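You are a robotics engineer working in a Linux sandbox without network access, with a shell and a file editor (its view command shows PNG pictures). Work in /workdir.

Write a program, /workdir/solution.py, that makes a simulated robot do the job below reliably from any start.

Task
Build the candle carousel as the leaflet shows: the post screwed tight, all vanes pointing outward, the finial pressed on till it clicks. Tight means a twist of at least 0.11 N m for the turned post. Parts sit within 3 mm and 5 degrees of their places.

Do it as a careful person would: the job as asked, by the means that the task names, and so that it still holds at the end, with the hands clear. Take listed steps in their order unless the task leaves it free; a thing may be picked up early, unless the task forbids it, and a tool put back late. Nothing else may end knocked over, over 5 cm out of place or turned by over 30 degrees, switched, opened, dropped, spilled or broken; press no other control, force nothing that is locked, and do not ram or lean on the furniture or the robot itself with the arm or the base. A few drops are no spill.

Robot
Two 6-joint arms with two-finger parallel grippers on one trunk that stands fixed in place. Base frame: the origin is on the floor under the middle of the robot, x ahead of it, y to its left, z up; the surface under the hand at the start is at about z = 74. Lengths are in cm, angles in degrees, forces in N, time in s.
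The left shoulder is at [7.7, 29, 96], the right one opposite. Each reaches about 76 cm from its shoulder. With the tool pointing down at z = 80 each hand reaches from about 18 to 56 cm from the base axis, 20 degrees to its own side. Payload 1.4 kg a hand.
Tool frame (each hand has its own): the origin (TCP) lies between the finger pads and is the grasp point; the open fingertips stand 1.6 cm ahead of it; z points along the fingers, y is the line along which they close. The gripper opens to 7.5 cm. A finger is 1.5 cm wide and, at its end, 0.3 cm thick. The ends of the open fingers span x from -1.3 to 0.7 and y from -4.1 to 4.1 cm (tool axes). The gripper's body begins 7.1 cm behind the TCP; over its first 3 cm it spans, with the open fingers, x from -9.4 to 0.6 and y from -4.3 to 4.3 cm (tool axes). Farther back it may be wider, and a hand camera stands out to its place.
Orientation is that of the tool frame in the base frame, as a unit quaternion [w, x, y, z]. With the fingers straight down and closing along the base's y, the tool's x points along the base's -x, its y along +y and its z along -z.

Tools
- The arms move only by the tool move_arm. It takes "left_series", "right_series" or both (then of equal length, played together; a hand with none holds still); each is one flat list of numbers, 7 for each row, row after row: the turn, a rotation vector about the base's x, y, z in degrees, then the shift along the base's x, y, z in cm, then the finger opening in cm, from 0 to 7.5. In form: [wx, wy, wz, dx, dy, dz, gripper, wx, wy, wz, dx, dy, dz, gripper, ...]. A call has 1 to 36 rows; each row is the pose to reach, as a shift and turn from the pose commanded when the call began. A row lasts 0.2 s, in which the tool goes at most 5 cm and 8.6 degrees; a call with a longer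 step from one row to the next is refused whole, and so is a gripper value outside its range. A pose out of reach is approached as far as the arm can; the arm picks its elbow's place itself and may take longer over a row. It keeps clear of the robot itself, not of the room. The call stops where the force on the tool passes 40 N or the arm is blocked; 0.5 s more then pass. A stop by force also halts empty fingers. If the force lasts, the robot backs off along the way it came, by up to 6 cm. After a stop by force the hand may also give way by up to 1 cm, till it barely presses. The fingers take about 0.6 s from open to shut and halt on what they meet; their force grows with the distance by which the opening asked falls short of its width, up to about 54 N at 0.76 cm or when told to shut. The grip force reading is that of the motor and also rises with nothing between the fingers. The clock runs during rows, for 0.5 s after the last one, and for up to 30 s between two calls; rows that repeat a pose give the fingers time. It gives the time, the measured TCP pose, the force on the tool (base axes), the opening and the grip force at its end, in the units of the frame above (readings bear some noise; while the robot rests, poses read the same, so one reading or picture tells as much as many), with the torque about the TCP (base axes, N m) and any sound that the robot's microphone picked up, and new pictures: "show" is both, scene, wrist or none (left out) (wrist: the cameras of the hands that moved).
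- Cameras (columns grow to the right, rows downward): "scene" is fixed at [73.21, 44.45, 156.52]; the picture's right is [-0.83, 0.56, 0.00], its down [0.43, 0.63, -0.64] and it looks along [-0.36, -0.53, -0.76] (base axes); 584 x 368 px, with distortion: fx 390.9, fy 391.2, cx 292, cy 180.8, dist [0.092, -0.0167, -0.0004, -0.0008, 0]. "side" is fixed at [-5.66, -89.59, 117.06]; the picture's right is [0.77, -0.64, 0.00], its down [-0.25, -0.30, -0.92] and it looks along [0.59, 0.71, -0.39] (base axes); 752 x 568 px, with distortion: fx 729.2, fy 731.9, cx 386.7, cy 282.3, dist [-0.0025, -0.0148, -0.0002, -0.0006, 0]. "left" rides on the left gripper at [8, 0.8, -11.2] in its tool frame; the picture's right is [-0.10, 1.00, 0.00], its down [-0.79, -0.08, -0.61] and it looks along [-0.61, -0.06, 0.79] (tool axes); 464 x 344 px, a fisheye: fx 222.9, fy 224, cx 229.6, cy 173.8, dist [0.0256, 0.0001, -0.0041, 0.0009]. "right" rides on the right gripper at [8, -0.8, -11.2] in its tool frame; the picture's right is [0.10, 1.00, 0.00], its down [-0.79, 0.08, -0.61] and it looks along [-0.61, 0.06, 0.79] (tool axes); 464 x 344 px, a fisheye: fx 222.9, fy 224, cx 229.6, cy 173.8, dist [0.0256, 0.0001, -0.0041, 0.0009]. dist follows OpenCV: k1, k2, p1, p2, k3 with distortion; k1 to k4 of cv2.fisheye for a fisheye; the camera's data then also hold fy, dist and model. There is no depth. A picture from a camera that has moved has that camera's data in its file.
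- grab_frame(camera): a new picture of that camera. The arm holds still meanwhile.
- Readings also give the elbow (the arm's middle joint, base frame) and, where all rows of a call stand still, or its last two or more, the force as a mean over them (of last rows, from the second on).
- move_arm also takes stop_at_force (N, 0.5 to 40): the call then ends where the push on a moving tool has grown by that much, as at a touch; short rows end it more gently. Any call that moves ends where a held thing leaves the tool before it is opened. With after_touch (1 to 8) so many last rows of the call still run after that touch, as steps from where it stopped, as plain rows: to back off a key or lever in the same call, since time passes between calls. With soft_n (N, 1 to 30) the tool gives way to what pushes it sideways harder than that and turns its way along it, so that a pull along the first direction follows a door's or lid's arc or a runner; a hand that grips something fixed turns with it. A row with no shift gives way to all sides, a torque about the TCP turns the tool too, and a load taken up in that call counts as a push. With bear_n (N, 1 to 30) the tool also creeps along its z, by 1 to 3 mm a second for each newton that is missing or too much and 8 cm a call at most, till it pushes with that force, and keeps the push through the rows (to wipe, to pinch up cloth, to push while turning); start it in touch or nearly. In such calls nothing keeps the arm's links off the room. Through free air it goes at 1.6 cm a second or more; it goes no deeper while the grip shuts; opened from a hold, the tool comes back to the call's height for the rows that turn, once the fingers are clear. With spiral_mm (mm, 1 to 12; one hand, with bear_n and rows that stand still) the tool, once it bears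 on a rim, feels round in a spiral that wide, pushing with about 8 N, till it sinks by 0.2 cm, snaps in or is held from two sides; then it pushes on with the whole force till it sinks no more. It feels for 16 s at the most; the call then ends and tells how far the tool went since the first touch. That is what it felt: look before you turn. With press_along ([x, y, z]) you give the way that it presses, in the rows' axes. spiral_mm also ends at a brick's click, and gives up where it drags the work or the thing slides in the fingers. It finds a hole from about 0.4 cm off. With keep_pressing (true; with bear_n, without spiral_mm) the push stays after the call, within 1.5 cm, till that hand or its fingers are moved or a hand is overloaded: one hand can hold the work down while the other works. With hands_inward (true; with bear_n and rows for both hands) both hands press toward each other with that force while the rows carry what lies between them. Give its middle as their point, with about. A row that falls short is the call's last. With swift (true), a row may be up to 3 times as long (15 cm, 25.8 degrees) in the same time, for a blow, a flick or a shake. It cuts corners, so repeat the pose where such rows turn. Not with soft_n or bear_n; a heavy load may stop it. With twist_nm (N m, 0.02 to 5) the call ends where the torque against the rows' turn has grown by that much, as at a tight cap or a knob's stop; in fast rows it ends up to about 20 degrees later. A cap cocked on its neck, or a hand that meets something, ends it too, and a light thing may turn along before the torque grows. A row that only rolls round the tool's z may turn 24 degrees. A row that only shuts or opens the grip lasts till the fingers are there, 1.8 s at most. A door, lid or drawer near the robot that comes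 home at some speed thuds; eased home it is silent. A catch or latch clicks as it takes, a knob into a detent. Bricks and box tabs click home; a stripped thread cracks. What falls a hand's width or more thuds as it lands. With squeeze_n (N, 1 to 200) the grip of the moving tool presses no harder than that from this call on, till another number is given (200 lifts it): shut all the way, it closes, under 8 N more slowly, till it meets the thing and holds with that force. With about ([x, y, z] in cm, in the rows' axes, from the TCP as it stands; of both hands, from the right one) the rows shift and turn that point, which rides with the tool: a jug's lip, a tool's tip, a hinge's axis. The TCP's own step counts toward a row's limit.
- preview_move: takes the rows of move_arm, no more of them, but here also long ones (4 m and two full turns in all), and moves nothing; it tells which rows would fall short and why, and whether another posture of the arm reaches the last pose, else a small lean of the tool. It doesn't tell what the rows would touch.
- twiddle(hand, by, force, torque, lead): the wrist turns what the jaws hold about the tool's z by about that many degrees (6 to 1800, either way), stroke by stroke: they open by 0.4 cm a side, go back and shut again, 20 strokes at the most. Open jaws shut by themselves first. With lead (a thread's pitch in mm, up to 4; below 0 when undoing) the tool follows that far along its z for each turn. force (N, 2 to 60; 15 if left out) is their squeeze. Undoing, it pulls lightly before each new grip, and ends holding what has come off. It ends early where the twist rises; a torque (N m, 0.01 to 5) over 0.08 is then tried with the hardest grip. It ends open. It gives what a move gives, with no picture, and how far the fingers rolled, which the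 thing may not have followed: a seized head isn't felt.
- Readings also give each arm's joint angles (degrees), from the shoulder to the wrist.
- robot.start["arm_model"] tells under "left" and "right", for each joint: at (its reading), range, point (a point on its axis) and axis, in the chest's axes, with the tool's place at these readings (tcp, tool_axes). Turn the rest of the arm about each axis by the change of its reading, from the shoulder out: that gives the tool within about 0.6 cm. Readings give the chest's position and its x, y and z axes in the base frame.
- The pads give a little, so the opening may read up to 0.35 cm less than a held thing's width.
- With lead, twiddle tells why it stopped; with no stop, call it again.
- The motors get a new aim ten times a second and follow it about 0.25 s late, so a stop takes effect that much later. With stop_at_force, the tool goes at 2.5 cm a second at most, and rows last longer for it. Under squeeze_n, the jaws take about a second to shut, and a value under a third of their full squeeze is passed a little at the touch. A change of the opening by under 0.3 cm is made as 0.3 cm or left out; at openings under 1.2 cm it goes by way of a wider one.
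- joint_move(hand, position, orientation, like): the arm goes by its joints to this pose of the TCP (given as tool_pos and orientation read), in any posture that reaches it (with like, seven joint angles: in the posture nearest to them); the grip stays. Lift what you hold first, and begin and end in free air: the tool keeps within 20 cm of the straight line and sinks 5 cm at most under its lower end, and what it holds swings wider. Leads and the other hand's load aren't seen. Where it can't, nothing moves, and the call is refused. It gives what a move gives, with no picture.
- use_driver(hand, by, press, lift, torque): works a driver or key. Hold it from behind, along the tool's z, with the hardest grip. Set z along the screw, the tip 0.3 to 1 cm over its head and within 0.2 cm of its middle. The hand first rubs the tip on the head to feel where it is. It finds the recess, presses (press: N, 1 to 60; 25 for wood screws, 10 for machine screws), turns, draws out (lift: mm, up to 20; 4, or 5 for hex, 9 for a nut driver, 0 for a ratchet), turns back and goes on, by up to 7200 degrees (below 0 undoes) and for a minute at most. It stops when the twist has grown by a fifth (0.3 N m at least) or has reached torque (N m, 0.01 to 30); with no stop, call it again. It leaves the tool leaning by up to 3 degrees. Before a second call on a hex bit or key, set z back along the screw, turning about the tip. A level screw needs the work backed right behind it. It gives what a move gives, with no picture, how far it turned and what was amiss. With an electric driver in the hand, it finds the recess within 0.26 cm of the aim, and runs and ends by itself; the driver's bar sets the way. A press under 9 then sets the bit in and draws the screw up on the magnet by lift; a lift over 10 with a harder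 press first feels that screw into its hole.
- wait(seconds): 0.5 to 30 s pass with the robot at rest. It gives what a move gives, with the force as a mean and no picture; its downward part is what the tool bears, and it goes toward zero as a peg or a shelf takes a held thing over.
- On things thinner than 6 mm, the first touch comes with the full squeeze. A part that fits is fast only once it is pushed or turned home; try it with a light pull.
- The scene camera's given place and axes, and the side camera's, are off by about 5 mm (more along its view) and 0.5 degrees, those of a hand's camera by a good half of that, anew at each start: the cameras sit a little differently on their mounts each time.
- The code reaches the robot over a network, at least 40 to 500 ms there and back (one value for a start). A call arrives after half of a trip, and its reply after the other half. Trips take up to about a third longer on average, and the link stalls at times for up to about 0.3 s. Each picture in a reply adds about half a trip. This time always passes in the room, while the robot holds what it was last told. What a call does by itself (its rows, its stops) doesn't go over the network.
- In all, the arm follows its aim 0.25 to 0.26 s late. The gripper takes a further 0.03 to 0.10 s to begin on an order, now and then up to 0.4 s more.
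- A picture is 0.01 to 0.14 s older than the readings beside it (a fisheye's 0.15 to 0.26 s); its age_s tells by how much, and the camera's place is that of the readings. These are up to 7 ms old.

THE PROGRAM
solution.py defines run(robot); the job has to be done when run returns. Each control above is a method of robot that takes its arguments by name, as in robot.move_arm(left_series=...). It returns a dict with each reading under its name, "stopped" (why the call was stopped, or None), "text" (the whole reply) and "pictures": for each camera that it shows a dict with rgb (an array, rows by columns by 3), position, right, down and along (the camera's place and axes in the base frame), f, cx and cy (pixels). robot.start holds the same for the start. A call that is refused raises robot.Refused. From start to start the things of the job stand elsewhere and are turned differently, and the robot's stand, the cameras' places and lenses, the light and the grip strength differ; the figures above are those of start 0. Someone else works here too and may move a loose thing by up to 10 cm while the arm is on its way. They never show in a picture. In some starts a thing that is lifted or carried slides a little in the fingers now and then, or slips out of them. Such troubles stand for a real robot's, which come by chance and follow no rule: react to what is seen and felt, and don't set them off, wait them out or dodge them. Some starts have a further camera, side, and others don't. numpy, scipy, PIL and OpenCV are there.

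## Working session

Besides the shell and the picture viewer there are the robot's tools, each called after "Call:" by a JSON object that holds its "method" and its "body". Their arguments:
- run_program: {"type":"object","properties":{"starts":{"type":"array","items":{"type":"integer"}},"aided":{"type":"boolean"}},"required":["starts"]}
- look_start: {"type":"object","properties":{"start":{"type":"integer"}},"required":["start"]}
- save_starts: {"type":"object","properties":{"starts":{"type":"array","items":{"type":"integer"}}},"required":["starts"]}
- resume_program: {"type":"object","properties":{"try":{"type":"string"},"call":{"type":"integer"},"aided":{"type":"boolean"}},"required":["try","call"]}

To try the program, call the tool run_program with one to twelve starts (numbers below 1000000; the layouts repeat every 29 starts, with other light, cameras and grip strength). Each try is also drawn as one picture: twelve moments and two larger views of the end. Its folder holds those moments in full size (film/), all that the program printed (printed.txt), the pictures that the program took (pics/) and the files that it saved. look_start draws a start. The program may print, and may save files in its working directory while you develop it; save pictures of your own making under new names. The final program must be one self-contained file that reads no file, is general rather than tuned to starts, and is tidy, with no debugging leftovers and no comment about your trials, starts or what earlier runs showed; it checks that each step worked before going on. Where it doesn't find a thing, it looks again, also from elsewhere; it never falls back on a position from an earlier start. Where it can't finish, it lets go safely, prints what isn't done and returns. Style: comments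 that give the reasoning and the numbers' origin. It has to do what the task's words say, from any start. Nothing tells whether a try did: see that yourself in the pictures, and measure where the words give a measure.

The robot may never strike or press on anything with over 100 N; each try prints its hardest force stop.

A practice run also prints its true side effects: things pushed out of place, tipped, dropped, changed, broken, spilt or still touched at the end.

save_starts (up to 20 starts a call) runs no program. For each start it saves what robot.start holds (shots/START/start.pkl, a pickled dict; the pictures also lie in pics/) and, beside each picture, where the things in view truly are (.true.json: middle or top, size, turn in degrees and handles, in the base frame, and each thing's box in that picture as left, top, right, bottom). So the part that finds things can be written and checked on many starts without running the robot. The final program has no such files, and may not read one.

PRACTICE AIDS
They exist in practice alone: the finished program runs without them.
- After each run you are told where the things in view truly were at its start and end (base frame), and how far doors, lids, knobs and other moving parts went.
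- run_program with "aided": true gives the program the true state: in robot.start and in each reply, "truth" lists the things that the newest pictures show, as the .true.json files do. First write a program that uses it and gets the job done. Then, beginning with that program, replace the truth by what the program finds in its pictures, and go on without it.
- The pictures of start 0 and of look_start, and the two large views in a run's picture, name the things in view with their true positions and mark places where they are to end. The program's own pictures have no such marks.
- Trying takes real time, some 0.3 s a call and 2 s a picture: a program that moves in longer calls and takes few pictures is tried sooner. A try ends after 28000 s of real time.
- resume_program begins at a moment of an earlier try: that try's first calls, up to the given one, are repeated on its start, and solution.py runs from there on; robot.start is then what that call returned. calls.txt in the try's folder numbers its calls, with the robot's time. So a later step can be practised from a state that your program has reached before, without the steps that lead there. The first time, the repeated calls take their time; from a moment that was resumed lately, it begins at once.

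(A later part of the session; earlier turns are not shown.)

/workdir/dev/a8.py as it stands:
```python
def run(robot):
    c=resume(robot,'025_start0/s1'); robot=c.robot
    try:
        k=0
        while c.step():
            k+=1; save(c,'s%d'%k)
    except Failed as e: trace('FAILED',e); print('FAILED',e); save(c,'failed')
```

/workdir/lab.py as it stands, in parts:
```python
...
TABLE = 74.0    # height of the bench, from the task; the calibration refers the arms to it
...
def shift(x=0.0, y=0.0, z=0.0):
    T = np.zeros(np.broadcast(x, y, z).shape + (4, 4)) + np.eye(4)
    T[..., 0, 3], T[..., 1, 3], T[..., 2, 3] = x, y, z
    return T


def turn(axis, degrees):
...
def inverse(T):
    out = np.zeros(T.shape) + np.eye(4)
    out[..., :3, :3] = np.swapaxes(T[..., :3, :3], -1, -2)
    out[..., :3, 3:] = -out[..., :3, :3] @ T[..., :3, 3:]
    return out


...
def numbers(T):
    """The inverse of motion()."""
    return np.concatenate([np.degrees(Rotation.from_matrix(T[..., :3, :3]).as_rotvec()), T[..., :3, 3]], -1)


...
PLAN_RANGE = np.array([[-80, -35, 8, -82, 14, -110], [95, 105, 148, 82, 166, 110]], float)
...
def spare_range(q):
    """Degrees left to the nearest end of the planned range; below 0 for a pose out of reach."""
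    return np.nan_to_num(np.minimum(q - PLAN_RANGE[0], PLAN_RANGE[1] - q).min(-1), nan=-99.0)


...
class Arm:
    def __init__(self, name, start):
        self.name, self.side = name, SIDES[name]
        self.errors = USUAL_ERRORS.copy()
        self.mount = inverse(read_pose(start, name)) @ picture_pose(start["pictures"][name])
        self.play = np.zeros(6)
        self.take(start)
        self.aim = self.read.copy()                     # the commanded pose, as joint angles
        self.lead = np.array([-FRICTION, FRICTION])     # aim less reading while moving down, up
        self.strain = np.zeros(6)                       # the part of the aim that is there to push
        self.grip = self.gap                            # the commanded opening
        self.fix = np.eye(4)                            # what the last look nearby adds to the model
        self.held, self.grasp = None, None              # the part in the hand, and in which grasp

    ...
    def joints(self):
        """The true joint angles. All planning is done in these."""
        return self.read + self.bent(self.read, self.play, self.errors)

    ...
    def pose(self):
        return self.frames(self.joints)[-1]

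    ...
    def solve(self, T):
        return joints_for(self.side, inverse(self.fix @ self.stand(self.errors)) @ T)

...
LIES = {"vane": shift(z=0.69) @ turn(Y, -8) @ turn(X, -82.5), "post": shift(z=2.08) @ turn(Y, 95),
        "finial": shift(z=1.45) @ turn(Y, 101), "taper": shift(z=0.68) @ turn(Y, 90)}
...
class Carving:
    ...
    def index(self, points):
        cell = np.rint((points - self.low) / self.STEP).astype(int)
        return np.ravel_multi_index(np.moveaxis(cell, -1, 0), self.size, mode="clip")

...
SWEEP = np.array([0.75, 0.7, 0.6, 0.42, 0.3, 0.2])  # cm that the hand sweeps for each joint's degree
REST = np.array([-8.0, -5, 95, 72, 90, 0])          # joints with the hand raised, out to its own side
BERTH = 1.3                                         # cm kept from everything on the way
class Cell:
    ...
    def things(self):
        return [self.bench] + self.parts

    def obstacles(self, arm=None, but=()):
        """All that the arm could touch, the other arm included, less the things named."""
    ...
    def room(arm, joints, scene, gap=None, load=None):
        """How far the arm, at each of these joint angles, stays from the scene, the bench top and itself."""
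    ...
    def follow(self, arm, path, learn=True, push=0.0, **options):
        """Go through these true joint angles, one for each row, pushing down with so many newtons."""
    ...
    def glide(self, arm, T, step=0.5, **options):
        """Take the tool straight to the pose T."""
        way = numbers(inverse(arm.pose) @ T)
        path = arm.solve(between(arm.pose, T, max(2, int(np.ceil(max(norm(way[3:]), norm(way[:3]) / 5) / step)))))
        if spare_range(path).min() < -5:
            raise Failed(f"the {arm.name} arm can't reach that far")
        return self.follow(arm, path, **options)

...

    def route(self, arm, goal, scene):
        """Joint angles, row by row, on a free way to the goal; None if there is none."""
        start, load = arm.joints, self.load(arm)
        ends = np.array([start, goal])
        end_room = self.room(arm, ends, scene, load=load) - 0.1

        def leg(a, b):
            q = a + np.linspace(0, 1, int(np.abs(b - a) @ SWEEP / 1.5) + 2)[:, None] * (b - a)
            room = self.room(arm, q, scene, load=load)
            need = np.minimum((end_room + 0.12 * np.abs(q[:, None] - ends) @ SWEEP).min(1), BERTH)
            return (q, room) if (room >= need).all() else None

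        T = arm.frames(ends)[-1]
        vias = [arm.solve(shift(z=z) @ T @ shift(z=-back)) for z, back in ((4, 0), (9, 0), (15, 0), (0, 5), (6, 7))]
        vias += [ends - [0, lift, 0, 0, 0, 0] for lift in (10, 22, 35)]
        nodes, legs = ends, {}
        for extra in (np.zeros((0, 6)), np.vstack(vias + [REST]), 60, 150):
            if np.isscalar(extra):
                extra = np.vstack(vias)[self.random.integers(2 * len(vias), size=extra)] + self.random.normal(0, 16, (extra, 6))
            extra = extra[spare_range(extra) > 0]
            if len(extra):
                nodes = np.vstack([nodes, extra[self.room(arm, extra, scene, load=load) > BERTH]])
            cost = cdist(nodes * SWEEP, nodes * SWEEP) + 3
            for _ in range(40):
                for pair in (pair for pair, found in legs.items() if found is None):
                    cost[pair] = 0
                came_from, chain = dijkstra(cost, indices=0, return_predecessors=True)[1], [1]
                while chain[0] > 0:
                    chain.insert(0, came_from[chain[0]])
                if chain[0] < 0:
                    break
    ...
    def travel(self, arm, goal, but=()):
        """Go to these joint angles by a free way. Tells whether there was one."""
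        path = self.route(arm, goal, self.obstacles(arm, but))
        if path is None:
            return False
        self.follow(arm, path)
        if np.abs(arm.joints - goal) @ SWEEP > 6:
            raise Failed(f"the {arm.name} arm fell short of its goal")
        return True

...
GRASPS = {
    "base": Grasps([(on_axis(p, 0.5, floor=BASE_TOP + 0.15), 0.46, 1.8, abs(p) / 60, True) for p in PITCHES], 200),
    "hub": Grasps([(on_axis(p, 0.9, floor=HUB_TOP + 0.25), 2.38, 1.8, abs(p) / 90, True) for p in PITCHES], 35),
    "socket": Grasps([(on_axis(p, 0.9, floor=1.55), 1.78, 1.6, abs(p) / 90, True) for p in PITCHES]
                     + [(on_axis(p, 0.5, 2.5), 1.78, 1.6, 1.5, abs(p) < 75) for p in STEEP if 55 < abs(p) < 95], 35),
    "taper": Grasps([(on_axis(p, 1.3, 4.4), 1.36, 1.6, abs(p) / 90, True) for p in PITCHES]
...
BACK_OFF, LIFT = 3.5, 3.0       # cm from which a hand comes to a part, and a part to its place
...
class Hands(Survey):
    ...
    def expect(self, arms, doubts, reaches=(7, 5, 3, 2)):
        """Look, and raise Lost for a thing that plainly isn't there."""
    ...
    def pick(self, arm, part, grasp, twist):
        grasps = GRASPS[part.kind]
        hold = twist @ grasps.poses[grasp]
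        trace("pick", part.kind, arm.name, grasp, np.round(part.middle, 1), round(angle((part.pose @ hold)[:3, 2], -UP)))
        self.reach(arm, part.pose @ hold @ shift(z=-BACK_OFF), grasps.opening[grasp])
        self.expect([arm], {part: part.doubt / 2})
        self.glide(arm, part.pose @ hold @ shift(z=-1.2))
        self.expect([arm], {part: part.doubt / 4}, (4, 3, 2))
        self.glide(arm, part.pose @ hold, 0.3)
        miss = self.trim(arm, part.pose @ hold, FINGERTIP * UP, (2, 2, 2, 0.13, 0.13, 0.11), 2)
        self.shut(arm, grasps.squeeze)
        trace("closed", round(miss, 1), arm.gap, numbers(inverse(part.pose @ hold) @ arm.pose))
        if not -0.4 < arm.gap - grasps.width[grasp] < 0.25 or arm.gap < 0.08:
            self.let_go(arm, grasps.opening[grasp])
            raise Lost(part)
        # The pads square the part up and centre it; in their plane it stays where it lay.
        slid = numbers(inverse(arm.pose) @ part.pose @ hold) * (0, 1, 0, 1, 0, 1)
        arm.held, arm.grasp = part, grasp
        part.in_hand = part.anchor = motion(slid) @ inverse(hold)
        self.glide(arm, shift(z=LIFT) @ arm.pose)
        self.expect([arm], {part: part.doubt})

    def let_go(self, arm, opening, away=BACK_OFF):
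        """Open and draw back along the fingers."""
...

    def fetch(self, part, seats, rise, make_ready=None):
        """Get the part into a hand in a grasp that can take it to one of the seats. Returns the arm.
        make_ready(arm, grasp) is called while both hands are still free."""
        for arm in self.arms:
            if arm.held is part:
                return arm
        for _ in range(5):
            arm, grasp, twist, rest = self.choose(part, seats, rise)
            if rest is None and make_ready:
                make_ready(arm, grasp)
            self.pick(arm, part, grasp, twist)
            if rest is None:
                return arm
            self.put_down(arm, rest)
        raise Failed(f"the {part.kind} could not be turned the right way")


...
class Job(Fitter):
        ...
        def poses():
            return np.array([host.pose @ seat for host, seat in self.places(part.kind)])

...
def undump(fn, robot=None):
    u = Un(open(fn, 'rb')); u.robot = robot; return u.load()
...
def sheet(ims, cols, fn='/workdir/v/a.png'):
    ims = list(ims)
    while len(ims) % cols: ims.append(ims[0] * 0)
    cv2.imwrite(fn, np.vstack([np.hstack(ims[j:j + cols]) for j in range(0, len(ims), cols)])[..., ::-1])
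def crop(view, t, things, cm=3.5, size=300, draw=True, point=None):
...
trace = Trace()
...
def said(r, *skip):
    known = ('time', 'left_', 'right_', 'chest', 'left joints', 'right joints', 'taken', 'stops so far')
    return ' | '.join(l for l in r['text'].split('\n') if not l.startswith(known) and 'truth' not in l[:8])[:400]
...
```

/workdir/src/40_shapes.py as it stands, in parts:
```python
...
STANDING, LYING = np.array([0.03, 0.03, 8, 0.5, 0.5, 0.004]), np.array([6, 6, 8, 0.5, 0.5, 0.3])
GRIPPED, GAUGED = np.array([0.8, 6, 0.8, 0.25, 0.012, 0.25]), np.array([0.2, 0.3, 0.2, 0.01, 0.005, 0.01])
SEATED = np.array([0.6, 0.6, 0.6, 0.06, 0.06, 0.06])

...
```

Call:
{"method": "resume_program", "body": {"try": "025_start0", "call": 655, "aided": true}}

```text
start 0: the program ran to its end; ended at 1540 s after 161 calls; force stops 0; side effects: none; picture: runs/026_start0/film.png
truly, at the start (base frame, cm): round carousel base middle [52.4, -12.8, 75.5], turned -4.0 degrees; brass candle socket middle [62.7, 5.5, 75.6], turned 167.0 degrees; small red taper middle [45.4, 28.8, 78.0], turned -90.0 degrees; brass candle socket middle [30.1, -2.5, 75.6], turned 57.0 degrees; small red taper middle [45.4, 21.6, 78.0], turned -90.0 degrees; brass candle socket middle [40.7, 13.4, 75.6], turned -101.0 degrees; small red taper middle [45.4, 14.4, 78.0], turned -90.0 degrees; brass candle socket middle [30.1, -10.2, 75.6], turned 79.0 degrees; small red taper middle [45.4, 7.2, 78.0], turned -90.0 degrees; vane hub middle [53.3, -29.1, 76.4], turned -92.0 degrees; wooden vane middle [34.6, -17.0, 75.3], turned 81.0 degrees; wooden vane middle [33.6, -53.1, 75.8], turned -33.0 degrees; wooden vane middle [45.7, -45.8, 75.3], turned 100.0 degrees; wooden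 vane middle [29.6, -32.0, 75.3], turned -76.0 degrees; wooden vane middle [58.4, -42.2, 75.3], turned -62.0 degrees; wooden vane middle [54.3, -58.1, 75.3], turned 164.0 degrees
truly, at the end (base frame, cm): round carousel base middle [35.6, -7.4, 75.5], turned 163.0 degrees; brass candle socket middle [29.2, -10.7, 76.3], turned 164.0 degrees; small red taper middle [29.2, -10.7, 79.6], turned -53.0 degrees; brass candle socket middle [42.0, -4.0, 76.3], turned 103.0 degrees; small red taper middle [42.0, -4.0, 79.6], turned -122.0 degrees; brass candle socket middle [32.3, -1.0, 76.3], turned 140.0 degrees; small red taper middle [39.0, -13.8, 79.6], turned -62.0 degrees; brass candle socket middle [39.0, -13.8, 76.3], turned 6.0 degrees; small red taper middle [32.2, -1.0, 79.6], turned -78.0 degrees; vane hub middle [35.6, -7.4, 92.4], turned 60.0 degrees; wooden vane middle [32.2, -1.3, 92.1], turned 120.0 degrees; wooden vane middle [39.1, -1.4, 92.1], turned 60.0 degrees; wooden vane middle [39.1, -13.4, 92.1], turned -60.0 degrees; wooden vane middle [42.6, -7.4, 92.1], turned 0.0 degrees; wooden vane middle [58.4, -42.2, 75.3], turned -62.0 degrees; wooden vane middle [47.5, -30.1, 75.3], turned 155.0 degrees
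FAILED the right arm has no free way
```

```bash
cd /workdir; grep -v " look " runs/026_start0/trace.txt | cut -c1-200; grep " look " runs/026_start0/trace.txt | tail -12 | sed 's/\[ *-\?[0-9.]* *-\?[0-9.]* *-\?[0-9.]* *\]//g' | cut -c1-200
```

```text
[655 36s] pick vane right 64 [ 42.4 -66.4  75.4] 22
[664 46s] closed 1.1 1.3 [-0.34 -0.79  0.55 -0.03 -0.14 -0.03]
[669 63s] watch [-6.16 12.2   7.05]
[671 65s] off [0.27 0.15 2.46] [-1.49 -1.04 -1.2 ] grip [-0.28  0.97 -1.   -0.07 -0.    0.22]
[675 69s] trim 0.8624289283333475
[677 71s] off [ 0.03 -0.01  1.73] [-0.11  0.6  -0.26] grip [-0.07  0.11 -0.03  0.    0.    0.  ]
[680 76s] off [ 0.03 -0.03  0.87] [-0.3  -0.46 -0.62] grip [-0.11 -0.02  0.08 -0.    0.   -0.  ]
[680 76s] SAVED in_vane 680
[682 83s] sink 3 [ 0.23  0.16 -0.02  0.08  0.02 -0.08] [-0.8, -2.5, 7.4] 
[687 92s] guessed vane 0.46 208 224
[687 92s] left [-2.9   0.11  0.03  0.01 -0.01  0.03]
[687 92s] SAVED s1 687
[687 92s] spin right 9 9 4
[699 127s] pick vane right 64 [ 29.9 -32.2  75.3] 24
[706 135s] closed 0.4 1.3 [ 0.06 -0.01  0.29  0.09 -0.11  0.11]
[710 146s] watch [-9.95 10.39 11.05]
[712 148s] off [0.16 0.2  2.44] [ 0.01  0.22 -1.02] grip [-0.12 -0.06 -0.13 -0.04  0.    0.14]
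[716 152s] trim 0.8095156206016085
[718 154s] off [-0.05  0.13  1.92] [ 0.64  0.19 -0.43] grip [ 0.   -0.02 -0.    0.    0.    0.  ]
[719 155s] trim 0.7726797095714418
[721 156s] off [ 0.03 -0.07  1.69] [-0.07  0.78 -1.64] grip [ 0.03 -0.01 -0.01 -0.    0.   -0.  ]
[724 162s] off [0.04 0.01 1.26] [ 0.75 -0.24 -1.35] grip [ 0.06  0.02  0.04 -0.    0.   -0.  ]
[727 166s] off [ 0.1  -0.09  2.56] [ 0.2   0.52 -0.99] grip [ 0.42 -0.28  0.48 -0.01  0.    0.  ]
[731 171s] trim 0.844126815108015
[733 172s] off [-0.01  0.01  1.87] [-0.38 -0.26 -0.52] grip [-0.1   0.11 -0.03  0.    0.   -0.  ]
[736 177s] off [-0.01  0.02  1.  ] [ 0.7  -0.09 -2.29] grip [-0.09  0.03 -0.05 -0.    0.   -0.  ]
[736 177s] SAVED in_vane 736
[738 184s] sink 3 [ 0.05  0.12  0.06  0.01 -0.01 -0.05] [-0.2, -1.6, 6.9] 
[743 191s] left [-1.98  0.62  0.08 -0.   -0.01  0.07]
[743 191s] SAVED s2 743
[743 192s] pick vane right 11 [ 45.9 -46.1  75.2] 24
[750 201s] closed 0.8 1.3 [ 0.22 -0.19  0.02 -0.09 -0.14  0.06]
[752 203s] put vane [ 52.  -31.4  74.7] 83
[756 210s] down [ 0.33  0.1  -0.27  0.14  0.01  0.05]
[759 213s] pick vane right 63 [ 48.1 -30.2  75.2] 33
[767 223s] closed 0.5 1.3 [ 0.13 -0.    0.22 -0.02 -0.1   0.12]
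[773 240s] watch [ 2.26 17.22  7.25]
[775 241s] off [ 0.33 -0.05  2.44] [-1.88 -0.97 -0.18] grip [ 0.43  1.79 -0.3  -0.1   0.01  0.11]
[779 246s] trim 0.8609206988662521
[781 247s] off [0.05 0.06 1.86] [ 0.45 -0.04 -0.3 ] grip [-0.05  0.03 -0.02  0.    0.   -0.  ]
[784 251s] trim 1.4544756742601361
[786 252s] off [-0.04  0.03  1.74] [ 0.25  0.6  -0.45] grip [-0.05  0.07 -0.03  0.    0.   -0.  ]
[789 257s] off [ 0.07 -0.1   0.77] [-0.08 -0.17 -0.41] grip [-0.07  0.01 -0.02 -0.    0.   -0.  ]
[789 257s] SAVED in_vane 789
[791 264s] sink 3 [ 0.07 -0.19  0.03  0.06 -0.05 -0.09] [5.4, 2.2, 5.4] 
[796 271s] left [-1.73 -0.56  0.14  0.06 -0.03 -0.03]
[796 271s] SAVED s3 796
[796 272s] pick vane right 92 [ 54.7 -58.3  75.2] 40
[805 283s] closed 3.1 0.13 [-0.38  1.18 -1.54  0.65  0.18  0.17]
[807 285s] put vane [ 52.  -31.4  74.7] 83
[812 295s] down [-0.04 -0.16  0.41 -0.04 -0.85 -0.08]
[816 299s] guessed vane 0.23 14 34
[816 300s] pick vane right 63 [ 48.1 -30.3  75.5] 34
[816 302s] FAILED the right arm has no free way
[816 302s] SAVED failed 816
[764 220s] look vane 0.93 
[769 225s] look vane 0.91 
[775 241s] look vane 0.74  hub 0.8  post 0.88  base 0.92  vane 0.76  vane 0.85  vane 0.85 
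[781 247s] look vane 0.7  hub 0.74  post 0.78  base 0.99  vane 0.76  vane 0.82  vane 0.82 
[786 252s] look vane 0.7  hub 0.76  post 0.76  base 0.99  vane 0.77  vane 0.82  vane 0.83 
[789 257s] look vane 0.71  hub 0.77  post 0.74  base 0.95  vane 0.79  vane 0.83  vane 0.81 
[796 271s] look hub 0.81  post 0.79  base 0.88  vane 0.75  vane 0.84  vane 0.73  vane 0.8 
[798 276s] look vane 0.78 
[800 277s] look vane 0.79 
[807 285s] look vane 0.86 
[810 292s] look vane 0.89 
[816 299s] look vane 0.56 
```

View /workdir/runs/026_start0/film.png

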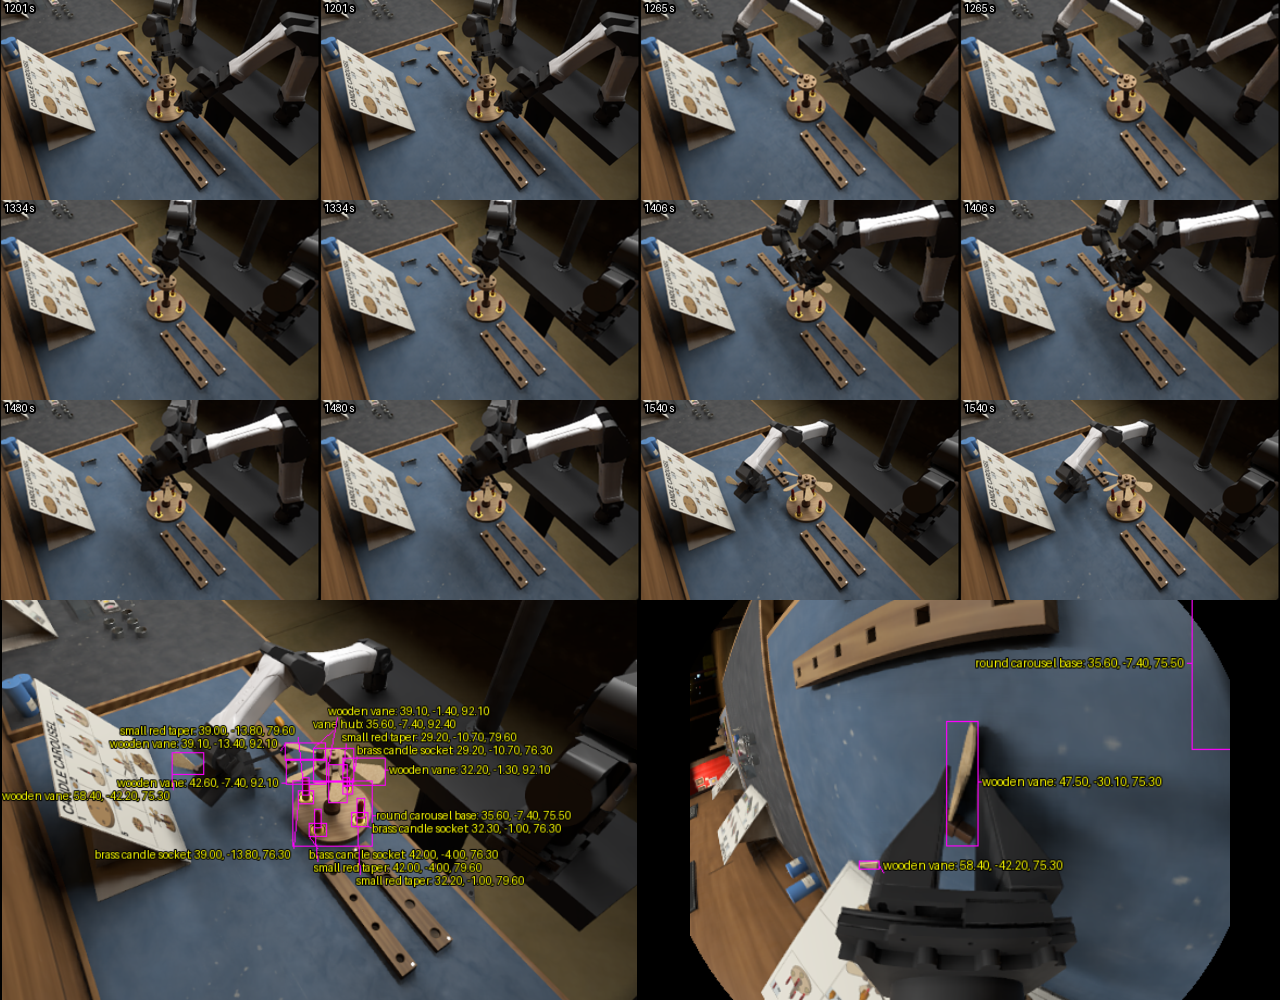

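```bash
cd /workdir; grep -E "^\[(79[6-9]|8)" runs/026_start0/trace.txt | cut -c1-160; cat > t43.py <<'E'
from lab import *
c=undump('runs/026_start0/failed.pkl'); arm=c.arms[1]
for n,k,kw,r in c.log:
    if n>798 and k=='move_arm' and 'right_series' in kw: print(n,len(kw['right_series'])//7,np.array(kw['right_series'][-7:]),r['right_tool_pos'],r['right_ft_force'],r['right_finger_gap'],r['right_joint angles'],r['stopped'])
p=c.current; print(p.pose, numbers(inverse(LIES['vane'])@shift(z=-TABLE)@p.pose))
sc=c.obstacles(arm); print('room now',c.room(arm,arm.joints[None],sc), c.room(arm,arm.joints[None],c.obstacles(arm,[p])),arm.joints,arm.gap)
g=GRASPS['vane']; T=p.pose@g.poses[63]@shift(z=-BACK_OFF); q=arm.solve(T); print(q,spare_range(q),c.room(arm,q[None],sc))
sheet([crop(c.views[0],p,c.things(),6,500,'all'),crop(c.views[0],p,c.things(),6,500,False)],2)
E
OMP_NUM_THREADS=1 python t43.py
```

```text
[796 271s] look hub 0.81 [ 0.08 -0.   -0.08] post 0.79 [ 0.09  0.09 -0.04] base 0.88 [ 0.05 -0.01  0.  ] vane 0.75 [ 0.07  0.11 -0.01] vane 0.84 [-0.02 -0.07 -0
[796 271s] left [-1.73 -0.56  0.14  0.06 -0.03 -0.03]
[796 271s] SAVED s3 796
[796 272s] pick vane right 92 [ 54.7 -58.3  75.2] 40
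[798 276s] look vane 0.78 [-0.07 -0.13  0.02]
[800 277s] look vane 0.79 [-0.   -0.08  0.03]
[805 283s] closed 3.1 0.13 [-0.38  1.18 -1.54  0.65  0.18  0.17]
[807 285s] look vane 0.86 [0.07 0.65 0.85]
[807 285s] put vane [ 52.  -31.4  74.7] 83
[810 292s] look vane 0.89 [0.4  0.36 0.35]
[812 295s] down [-0.04 -0.16  0.41 -0.04 -0.85 -0.08]
[816 299s] guessed vane 0.23 14 34
[816 299s] look vane 0.56 [-0.5  -0.27 -0.25]
[816 300s] pick vane right 63 [ 48.1 -30.3  75.5] 34
[816 302s] FAILED the right arm has no free way
[816 302s] SAVED failed 816
799 6 [ 1.47 -3.61  0.79  1.05 -1.36 -1.99  1.6 ] [53.1, -56.89, 77.2] [-8.1, 3.5, 2.1] 1.59 [-18.4, 68.4, 0.0, 54.0, 38.2, 125.8, -14.8] None
801 6 [-0.04 -0.21  0.09  0.01 -1.05 -0.85  1.6 ] [52.92, -57.95, 76.48] [-14.2, 4.7, 3.4] 1.59 [-19.5, 69.6, 0.0, 53.2, 37.1, 125.4, -16.2] None
802 4 [ 0.52  1.65  0.23 -0.88  0.3  -1.03  1.6 ] [53.07, -57.96, 76.33] [-1.0, 0.6, 2.9] 1.59 [-19.6, 69.6, 0.0, 53.6, 36.2, 125.1, -16.4] None
803 4 [ 1.09  2.97 -0.   -1.07  0.39 -0.12  1.6 ] [52.73, -57.88, 76.0] [2.1, 0.5, 2.8] 1.57 [-19.6, 69.6, 0.0, 54.3, 36.2, 125.1, -16.7] None
804 3 [0. 0. 0. 0. 0. 0. 0.] [52.3, -57.91, 76.0] [2.2, -0.3, 2.9] 0.13 [-19.7, 69.7, 0.0, 54.1, 37.3, 125.4, -17.0] None
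805 3 [0. 0. 0. 0. 0. 0. 0.] [52.29, -57.91, 75.99] [2.7, 0.0, 2.8] 0.13 [-19.7, 69.7, 0.0, 54.2, 37.3, 125.4, -17.1] None
806 8 [-1.62 -5.31  0.37  2.31  0.33  7.09  0.  ] [52.53, -57.55, 78.78] [-1.3, -0.8, -4.7] 0.13 [-19.3, 67.1, 0.0, 52.7, 41.7, 125.1, -17.0] None
809 17 [ 1.59 12.36 -9.79 -8.71 28.05 -3.54  0.  ] [46.05, -29.53, 78.84] [1.2, -1.7, 1.9] 0.13 [11.4, 64.2, 0.0, 58.7, 74.3, 124.3, 32.1] None
811 6 [ 0.77  2.26 -3.96  0.44 -0.79 -1.88  0.  ] [45.92, -29.8, 76.75] [-14.0, -3.6, 3.3] 0.13 [10.4, 71.6, 0.0, 50.2, 79.7, 122.9, 33.8] None
812 5 [ 0.93 -1.54  0.9   0.81 -0.02 -1.29  0.  ] [45.97, -29.81, 76.71] [-14.8, -2.0, 6.1] 0.13 [10.3, 72.0, 0.0, 49.5, 80.1, 122.8, 33.6] None
813 5 [-0.24  1.46 -0.   -0.72 -0.12 -0.44  0.  ] [45.97, -29.82, 76.68] [-12.1, -0.6, 7.8] 0.13 [10.3, 72.1, 0.0, 49.5, 80.1, 122.8, 33.5] None
814 3 [0.  0.  0.  0.  0.  0.  1.6] [45.8, -29.9, 75.9] [-8.3, -0.6, 4.9] 1.62 [10.2, 73.1, 0.0, 49.4, 79.6, 122.7, 33.1] None
815 6 [-0.51  0.84  0.67  0.33  2.44  2.92  1.6 ] [46.11, -28.13, 77.79] [-15.0, -6.0, 2.6] 1.63 [12.1, 74.6, 0.0, 42.1, 86.8, 121.7, 34.9] None
[[ -0.91  -0.1   -0.4   51.67]
 [  0.41  -0.07  -0.91 -31.6 ]
 [  0.06  -0.99   0.11  75.23]
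 [  0.     0.     0.     1.  ]] [  15.22 -153.58   19.62   51.25    2.47  -32.2 ]
room now [0.84] [0.96] [ 11.79  75.74  42.3   86.06 121.54  31.74] 2.48
[-24.03  52.86  85.89  45.8   56.71  90.33] 19.666781477716924 [2.15]
```

View /workdir/v/a.png

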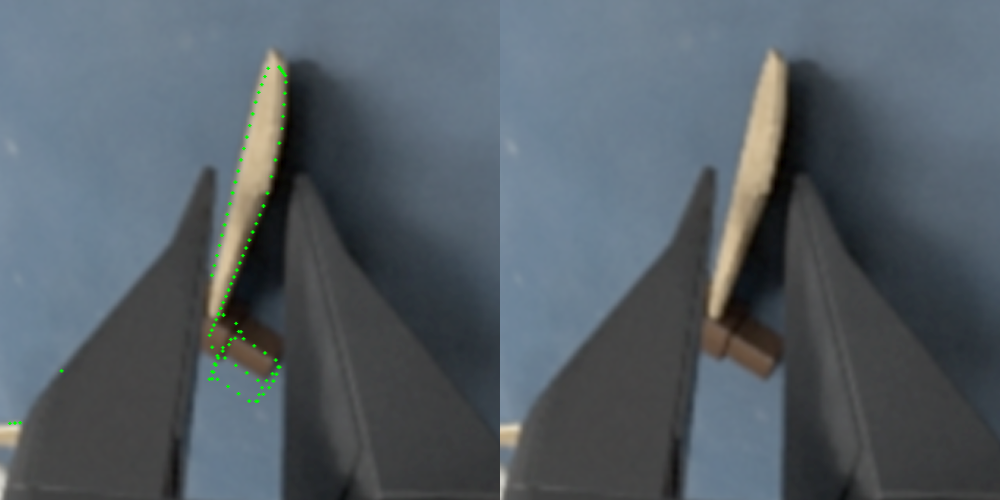

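```bash
cd /workdir; cat > t43.py <<'E'
from lab import *
c=undump('runs/026_start0/failed.pkl'); arm=c.arms[1]; p=c.current
sc=c.obstacles(arm); g=GRASPS['vane']; T=p.pose@g.poses[63]@shift(z=-BACK_OFF); q=arm.solve(T)
for name,b in [('J2',arm.joints-[0,10,0,0,0,0]),('up',arm.solve(shift(z=4)@arm.pose)),('back',arm.solve(arm.pose@shift(z=-5))),('g',q-[0,10,0,0,0,0])]:
    a=q if name=='g' else arm.joints
    Q=a+np.linspace(0,1,8)[:,None]*(b-a); print(name,spare_range(b),c.room(arm,Q,sc), c.room(arm,Q,c.obstacles(arm,[p])))
print(spare_range(arm.joints), c.arms[0].joints)
t=time.time(); print([c.route(arm,q,sc) is not None for _ in range(3)],time.time()-t)
E
OMP_NUM_THREADS=1 python t43.py; grep -n "def spare_range" -A8 src/20_kinematics.py; grep -n "RANGE" src/20_kinematics.py | head -3
```

```text
J2 -4.0571373334101395 [ 0.84  0.1  -0.1  -0.26 -0.43 -0.6  -0.77 -0.92] [ 0.96  0.1  -0.1  -0.26 -0.43 -0.6  -0.77 -0.92]
up -9.934561254396712 [ 0.84  0.39  0.01 -0.1  -0.21 -0.33 -0.44 -0.55] [ 0.96  0.39  0.01 -0.1  -0.21 -0.33 -0.44 -0.55]
back -99.0 [nan nan nan nan nan nan nan nan] [nan nan nan nan nan nan nan nan]
g 19.666781477716924 [2.15 3.   3.   3.   3.   3.   3.   3.  ] [3. 3. 3. 3. 3. 3. 3. 3.]
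-4.0571373334101395 [-8.06 -5.09 95.22 71.81 90.03  0.23]
[False, False, False] 3.3597280979156494
66:def spare_range(q):
67-    """Degrees left to the nearest end of the planned range; below 0 for a pose out of reach."""
68-    return np.nan_to_num(np.minimum(q - PLAN_RANGE[0], PLAN_RANGE[1] - q).min(-1), nan=-99.0)
69-
70-
71-def read_pose(reply, name):
72-    w, x, y, z = reply[name + "_orientation"]
73-    T = shift(*reply[name + "_tool_pos"])
74-    T[:3, :3] = Rotation.from_quat([x, y, z, w]).as_matrix()
11:PLAN_RANGE = np.array([[-80, -35, 8, -82, 14, -110], [95, 105, 148, 82, 166, 110]], float)
68:    return np.nan_to_num(np.minimum(q - PLAN_RANGE[0], PLAN_RANGE[1] - q).min(-1), nan=-99.0)
```

```bash
cd /workdir; python - <<'E'
p='src/60_cell.py'; s=open(p).read()
s=s.replace("def route(self, arm, goal, scene):","def route(self, arm, goal, scene, berth):")
s=s.replace("""@ SWEEP).min(1), BERTH)
""","""@ SWEEP).min(1), berth)
""")
s=s.replace("""        vias += [ends - [0, lift, 0, 0, 0, 0] for lift in (10, 22, 35)]
        nodes, legs = ends, {}
        for extra in (np.zeros((0, 6)), np.vstack(vias + [REST]), 60, 150):
            if np.isscalar(extra):
                extra = np.vstack(vias)[self.random.integers(2 * len(vias), size=extra)] + self.random.normal(0, 16, (extra, 6))
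            extra = extra[spare_range(extra) > 0]
            if len(extra):
                nodes = np.vstack([nodes, extra[self.room(arm, extra, scene, load=load) > BERTH]])
""","""        vias = np.vstack(vias + [ends - [0, lift, 0, 0, 0, 0] for lift in (10, 22, 35)] + [arm.trail])
        nodes, legs = ends, {}
        for extra in (np.zeros((0, 6)), np.vstack([vias, REST]), 60, 150):
            if np.isscalar(extra):
                extra = self.random.normal(self.random.choice(np.vstack([vias, ends, ends]), extra), 12 * berth)
            extra = np.clip(extra[spare_range(extra) > -15], *PLAN_RANGE)
            if len(extra):
                nodes = np.vstack([nodes, extra[self.room(arm, extra, scene, load=load) > berth]])
""")
s=s.replace("""        path = self.route(arm, goal, self.obstacles(arm, but))
        if path is None:
            return False
        self.follow(arm, path)
""","""        scene = self.obstacles(arm, but)
        for berth in (BERTH, BERTH / 3):
            path = self.route(arm, goal, scene, berth)
            if path is not None:
                break
        else:
            return False
        arm.trail = path[::-2][:8]
        self.follow(arm, path)
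""")
open(p,'w').write(s)
p='src/30_arm.py'; s=open(p).read()
s=s.replace("""        self.held, self.grasp""","""        self.trail = np.zeros((0, 6))                   # the way by which it came, to leave a tight place
        self.held, self.grasp""")
open(p,'w').write(s)
p='src/40_shapes.py'; s=open(p).read()
s=s.replace("SEATED = np.array([0.6,","CARRIED = np.array([0.8, 1, 0.8, 0.05, 0.012, 0.05])    # for the hand's own camera, which sees no depth\nSEATED = np.array([0.6,")
open(p,'w').write(s)
p='src/80_hands.py'; s=open(p).read()
s=s.replace("""        self.glide(arm, shift(z=LIFT) @ arm.pose)
        self.expect([arm], {part: part.doubt})""","""        self.glide(arm, shift(z=LIFT) @ arm.pose)
        self.expect([arm], {part: CARRIED})""")
a=s.index("        self.expect([arm], {part: part.doubt})\n        self.glide(arm, shift(z=0.7)"); b=s.index("    def fetch(")
s=s[:a]+'''        self.expect([arm], {part: CARRIED})
        self.glide(arm, shift(z=0.7) @ pose @ inverse(part.in_hand))
        self.glide(arm, shift(z=-0.25) @ pose @ inverse(part.in_hand), 0.25, learn=False)
        trace("down", numbers(inverse(pose) @ part.pose))
        self.glide(arm, arm.pose, learn=False)      # or the hand would plunge as it opens
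        yaw = numbers(part.pose @ inverse(pose))[2]
        part.pose = shift(*(part.pose - pose)[:2, 3]) @ shift(*pose[:3, 3]) @ turn(Z, yaw) @ shift(*-pose[:3, 3]) @ pose
        self.let_go(arm, GRASPS[part.kind].opening[arm.grasp])
        self.expect([arm], {part: STANDING * (1 if part.tilt < 1 else (30, 30, 1, 1, 1, 5))}, (12, 7, 4, 2))

'''+s[b:]
open(p,'w').write(s)
E
echo "Arm.trail = np.zeros((0, 6))" >> dev/common.py
./build.sh a8; cat > t43.py <<'E'
from lab import *
c=undump('runs/026_start0/failed.pkl'); arm=c.arms[1]; p=c.current
sc=c.obstacles(arm); g=GRASPS['vane']; T=p.pose@g.poses[63]@shift(z=-BACK_OFF); q=arm.solve(T)
for b in (1.3,.43):
    t=time.time(); print([c.route(arm,q,sc,b) is not None for _ in range(4)],time.time()-t)
E
OMP_NUM_THREADS=1 python t43.py; sed -i "s#025_start0/s1#026_start0/s3#" dev/a8.py; ./build.sh a8
```

```text
[False, False, False, False] 5.151811838150024
[True, True, True, True] 0.846196174621582
```

Call:
{"method": "resume_program", "body": {"try": "026_start0", "call": 796, "aided": true}}

```text
start 0: the program ran to its end; ended at 1681 s after 95 calls; force stops 0; side effects: car hub is still touched; picture: runs/027_start0/film.png
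truly, at the start (base frame, cm): round carousel base middle [52.4, -12.8, 75.5], turned -4.0 degrees; brass candle socket middle [62.7, 5.5, 75.6], turned 167.0 degrees; small red taper middle [45.4, 28.8, 78.0], turned -90.0 degrees; brass candle socket middle [30.1, -2.5, 75.6], turned 57.0 degrees; small red taper middle [45.4, 21.6, 78.0], turned -90.0 degrees; brass candle socket middle [40.7, 13.4, 75.6], turned -101.0 degrees; small red taper middle [45.4, 14.4, 78.0], turned -90.0 degrees; brass candle socket middle [30.1, -10.2, 75.6], turned 79.0 degrees; small red taper middle [45.4, 7.2, 78.0], turned -90.0 degrees; vane hub middle [53.3, -29.1, 76.4], turned -92.0 degrees; wooden vane middle [34.6, -17.0, 75.3], turned 81.0 degrees; wooden vane middle [33.6, -53.1, 75.8], turned -33.0 degrees; wooden vane middle [45.7, -45.8, 75.3], turned 100.0 degrees; wooden vane middle [29.6, -32.0, 75.3], turned -76.0 degrees; wooden vane middle [58.4, -42.2, 75.3], turned -62.0 degrees; wooden vane middle [54.3, -58.1, 75.3], turned 164.0 degrees
truly, at the end (base frame, cm): round carousel base middle [35.7, -7.4, 75.5], turned 163.0 degrees; brass candle socket middle [29.3, -10.7, 76.3], turned 164.0 degrees; small red taper middle [29.2, -10.7, 79.6], turned -53.0 degrees; brass candle socket middle [42.1, -4.0, 76.3], turned 103.0 degrees; small red taper middle [42.1, -4.0, 79.6], turned -122.0 degrees; brass candle socket middle [32.3, -1.0, 76.3], turned 140.0 degrees; small red taper middle [39.0, -13.8, 79.6], turned -62.0 degrees; brass candle socket middle [39.0, -13.8, 76.3], turned 6.0 degrees; small red taper middle [32.3, -1.0, 79.6], turned -78.0 degrees; vane hub middle [35.6, -7.3, 92.5], turned -150.0 degrees; wooden vane middle [35.6, -14.3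, 92.2], turned -90.0 degrees; wooden vane middle [29.6, -10.8, 92.0], turned -150.0 degrees; wooden vane middle [35.7, -0.4, 92.0], turned 90.0 degrees; wooden vane middle [29.6, -3.8, 91.9], turned 150.0 degrees; wooden vane middle [48.0, -39.3, 75.3], turned -19.0 degrees; wooden vane middle [41.6, -3.9, 92.2], turned 30.0 degrees
FAILED the right arm was stopped: stopped in row 3 (right hand): the held thing left the tool; the commanded pose is now the measured one
```

```bash
cd /workdir; grep -v " look .*hub" runs/027_start0/trace.txt | cut -c1-170; cat > tlog.py <<'E'
from lab import *
c=undump(f'runs/{sys.argv[1]}.pkl'); a,b=int(sys.argv[2]),int(sys.argv[3])
for n,k,kw,r in c.log:
    for h in ('left','right'):
        if a<=n<=b and k=='move_arm' and h+'_series' in kw: print(n,h[0],len(kw[h+'_series'])//7,np.array(kw[h+'_series'][-7:]),r[h+'_tool_pos'],r[h+'_ft_force'],r[h+'_finger_gap'],r[h+'_grasp_force'],r['stopped'] or '',said(r)[:100] if len(sys.argv)>4 else '')
E
python tlog.py 027_start0/failed 882 900
```

```text
[796 191s] pick vane right 92 [ 54.7 -58.3  75.2] 40
[798 196s] look vane 0.75 [-0.05 -0.11  0.04]
[800 197s] look vane 0.77 [-0.02 -0.08  0.03]
[803 201s] closed 0.4 0.13 [ 0.1  -0.36  0.06 -0.29 -0.03  0.06]
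[805 203s] look vane 0.74 [-0.02 -0.   -0.06]
[805 203s] put vane [ 52.  -31.4  74.7] 83
[808 210s] look vane 0.77 [ 0.15  0.02 -0.08]
[810 213s] down [ 0.33  0.1   0.18 -0.01  0.13 -0.03]
[814 216s] look vane 0.73 [-0.12  0.11  0.01]
[814 216s] pick vane right 63 [ 48.3 -30.3  75.2] 34
[817 223s] look vane 0.9 [0.06 0.   0.08]
[819 224s] look vane 0.92 [ 0.03 -0.01 -0.01]
[824 229s] closed 1.5 1.3 [ 0.18 -0.19  0.43 -0.09 -0.13  0.19]
[826 230s] look vane 0.92 [ 0.09  0.05 -0.04]
[829 244s] watch [-5.95 22.52  8.55]
[831 245s] off [-0.25  0.16  2.47] [0.5  0.25 0.1 ] grip [0.01 0.21 0.21 0.15 0.   0.05]
[835 250s] trim 1.1830285130220553
[837 252s] off [0.08 0.07 1.73] [ 0.31 -1.07  1.06] grip [ 0.03  0.02 -0.03  0.    0.   -0.  ]
[840 255s] trim 1.3105265967640722
[842 256s] off [-0.09 -0.09  1.8 ] [-0.04  0.23  0.47] grip [ 0.03 -0.   -0.03 -0.    0.   -0.  ]
[844 258s] trim 0.8024118685705162
[846 259s] off [ 0.01 -0.01  1.87] [ 0.31 -0.29  0.93] grip [ 0.06  0.02 -0.05  0.    0.   -0.  ]
[849 265s] off [-0.02 -0.05  0.88] [-0.11  0.06 -0.13] grip [-0.   -0.04 -0.09 -0.    0.   -0.  ]
[849 265s] SAVED in_vane 849
[851 273s] sink 3 [ 0.54 -0.14  0.26 -0.01  0.06  0.01] [0.6, 2.6, 9.5] 
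[856 280s] left [-0.77 -0.    0.54  0.01 -0.05 -0.03]
[856 280s] SAVED s1 856
[856 281s] pick vane right 38 [ 58.6 -42.4  75.1] 42
[858 285s] look vane 0.81 [ 0.16 -0.01 -0.11]
[860 287s] look vane 0.69 [-0.02  0.01  0.01]
[865 291s] closed 1.2 0.13 [ 0.63 -0.37 -0.25  0.03  0.01  0.2 ]
[867 293s] look vane 0.72 [-0.14 -0.12  0.18]
[867 293s] put vane [ 44.8 -38.4  74.7] 83
[869 296s] look vane 0.77 [ 0.   -0.    0.01]
[871 298s] down [ 0.01  0.01  0.09 -0.   -0.05 -0.05]
[875 302s] look vane 0.8 [-0.06  0.04 -0.01]
[875 302s] spin right 11 10 2
[887 333s] spin right 1 1 4
[891 339s] FAILED the right arm was stopped: stopped in row 3 (right hand): the held thing left the tool; the commanded pose is now the measured one
[891 339s] SAVED failed 891
882 r 3 [0. 0. 0. 0. 0. 0. 0.] [35.92, -7.53, 95.62] [4.2, 3.1, 0.2] 2.29 13.2  
883 r 3 [0. 0. 0. 0. 0. 0. 0.] [35.92, -7.53, 95.63] [4.4, 3.8, 0.4] 2.29 13.4  
884 r 32 [  2.54  -4.   152.79  -0.57  -0.1   -1.13   0.  ] [35.49, -7.6, 95.53] [-4.2, -3.8, -0.9] 2.29 13.2  
885 r 3 [0.   0.   0.   0.   0.   0.   2.76] [35.58, -7.66, 95.56] [-0.6, -0.1, -0.1] 2.81 0.0  
886 r 8 [ 0.46  0.58 -1.48  0.84 -1.22  3.25  2.76] [36.0, -8.61, 98.79] [-8.9, -4.7, -4.7] 2.81 0.1  
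888 r 12 [ 11.25  -4.6  -48.3   -1.12  -0.92   0.87   2.76] [34.91, -9.11, 98.92] [6.3, 4.6, 3.7] 2.81 0.1  
890 r 8 [-1.47  2.37  1.14  0.2   1.95 -4.8   2.76] [35.25, -7.71, 95.71] [0.8, -1.5, 4.1] 2.81 0.1  
891 r 3 [0. 0. 0. 0. 0. 0. 0.] [35.18, -7.75, 95.86] [-0.6, -0.2, 0.2] 0.78 2.1 stopped in row 3 (right hand): the held thing left the tool; the commanded pose is now the measured one 
```

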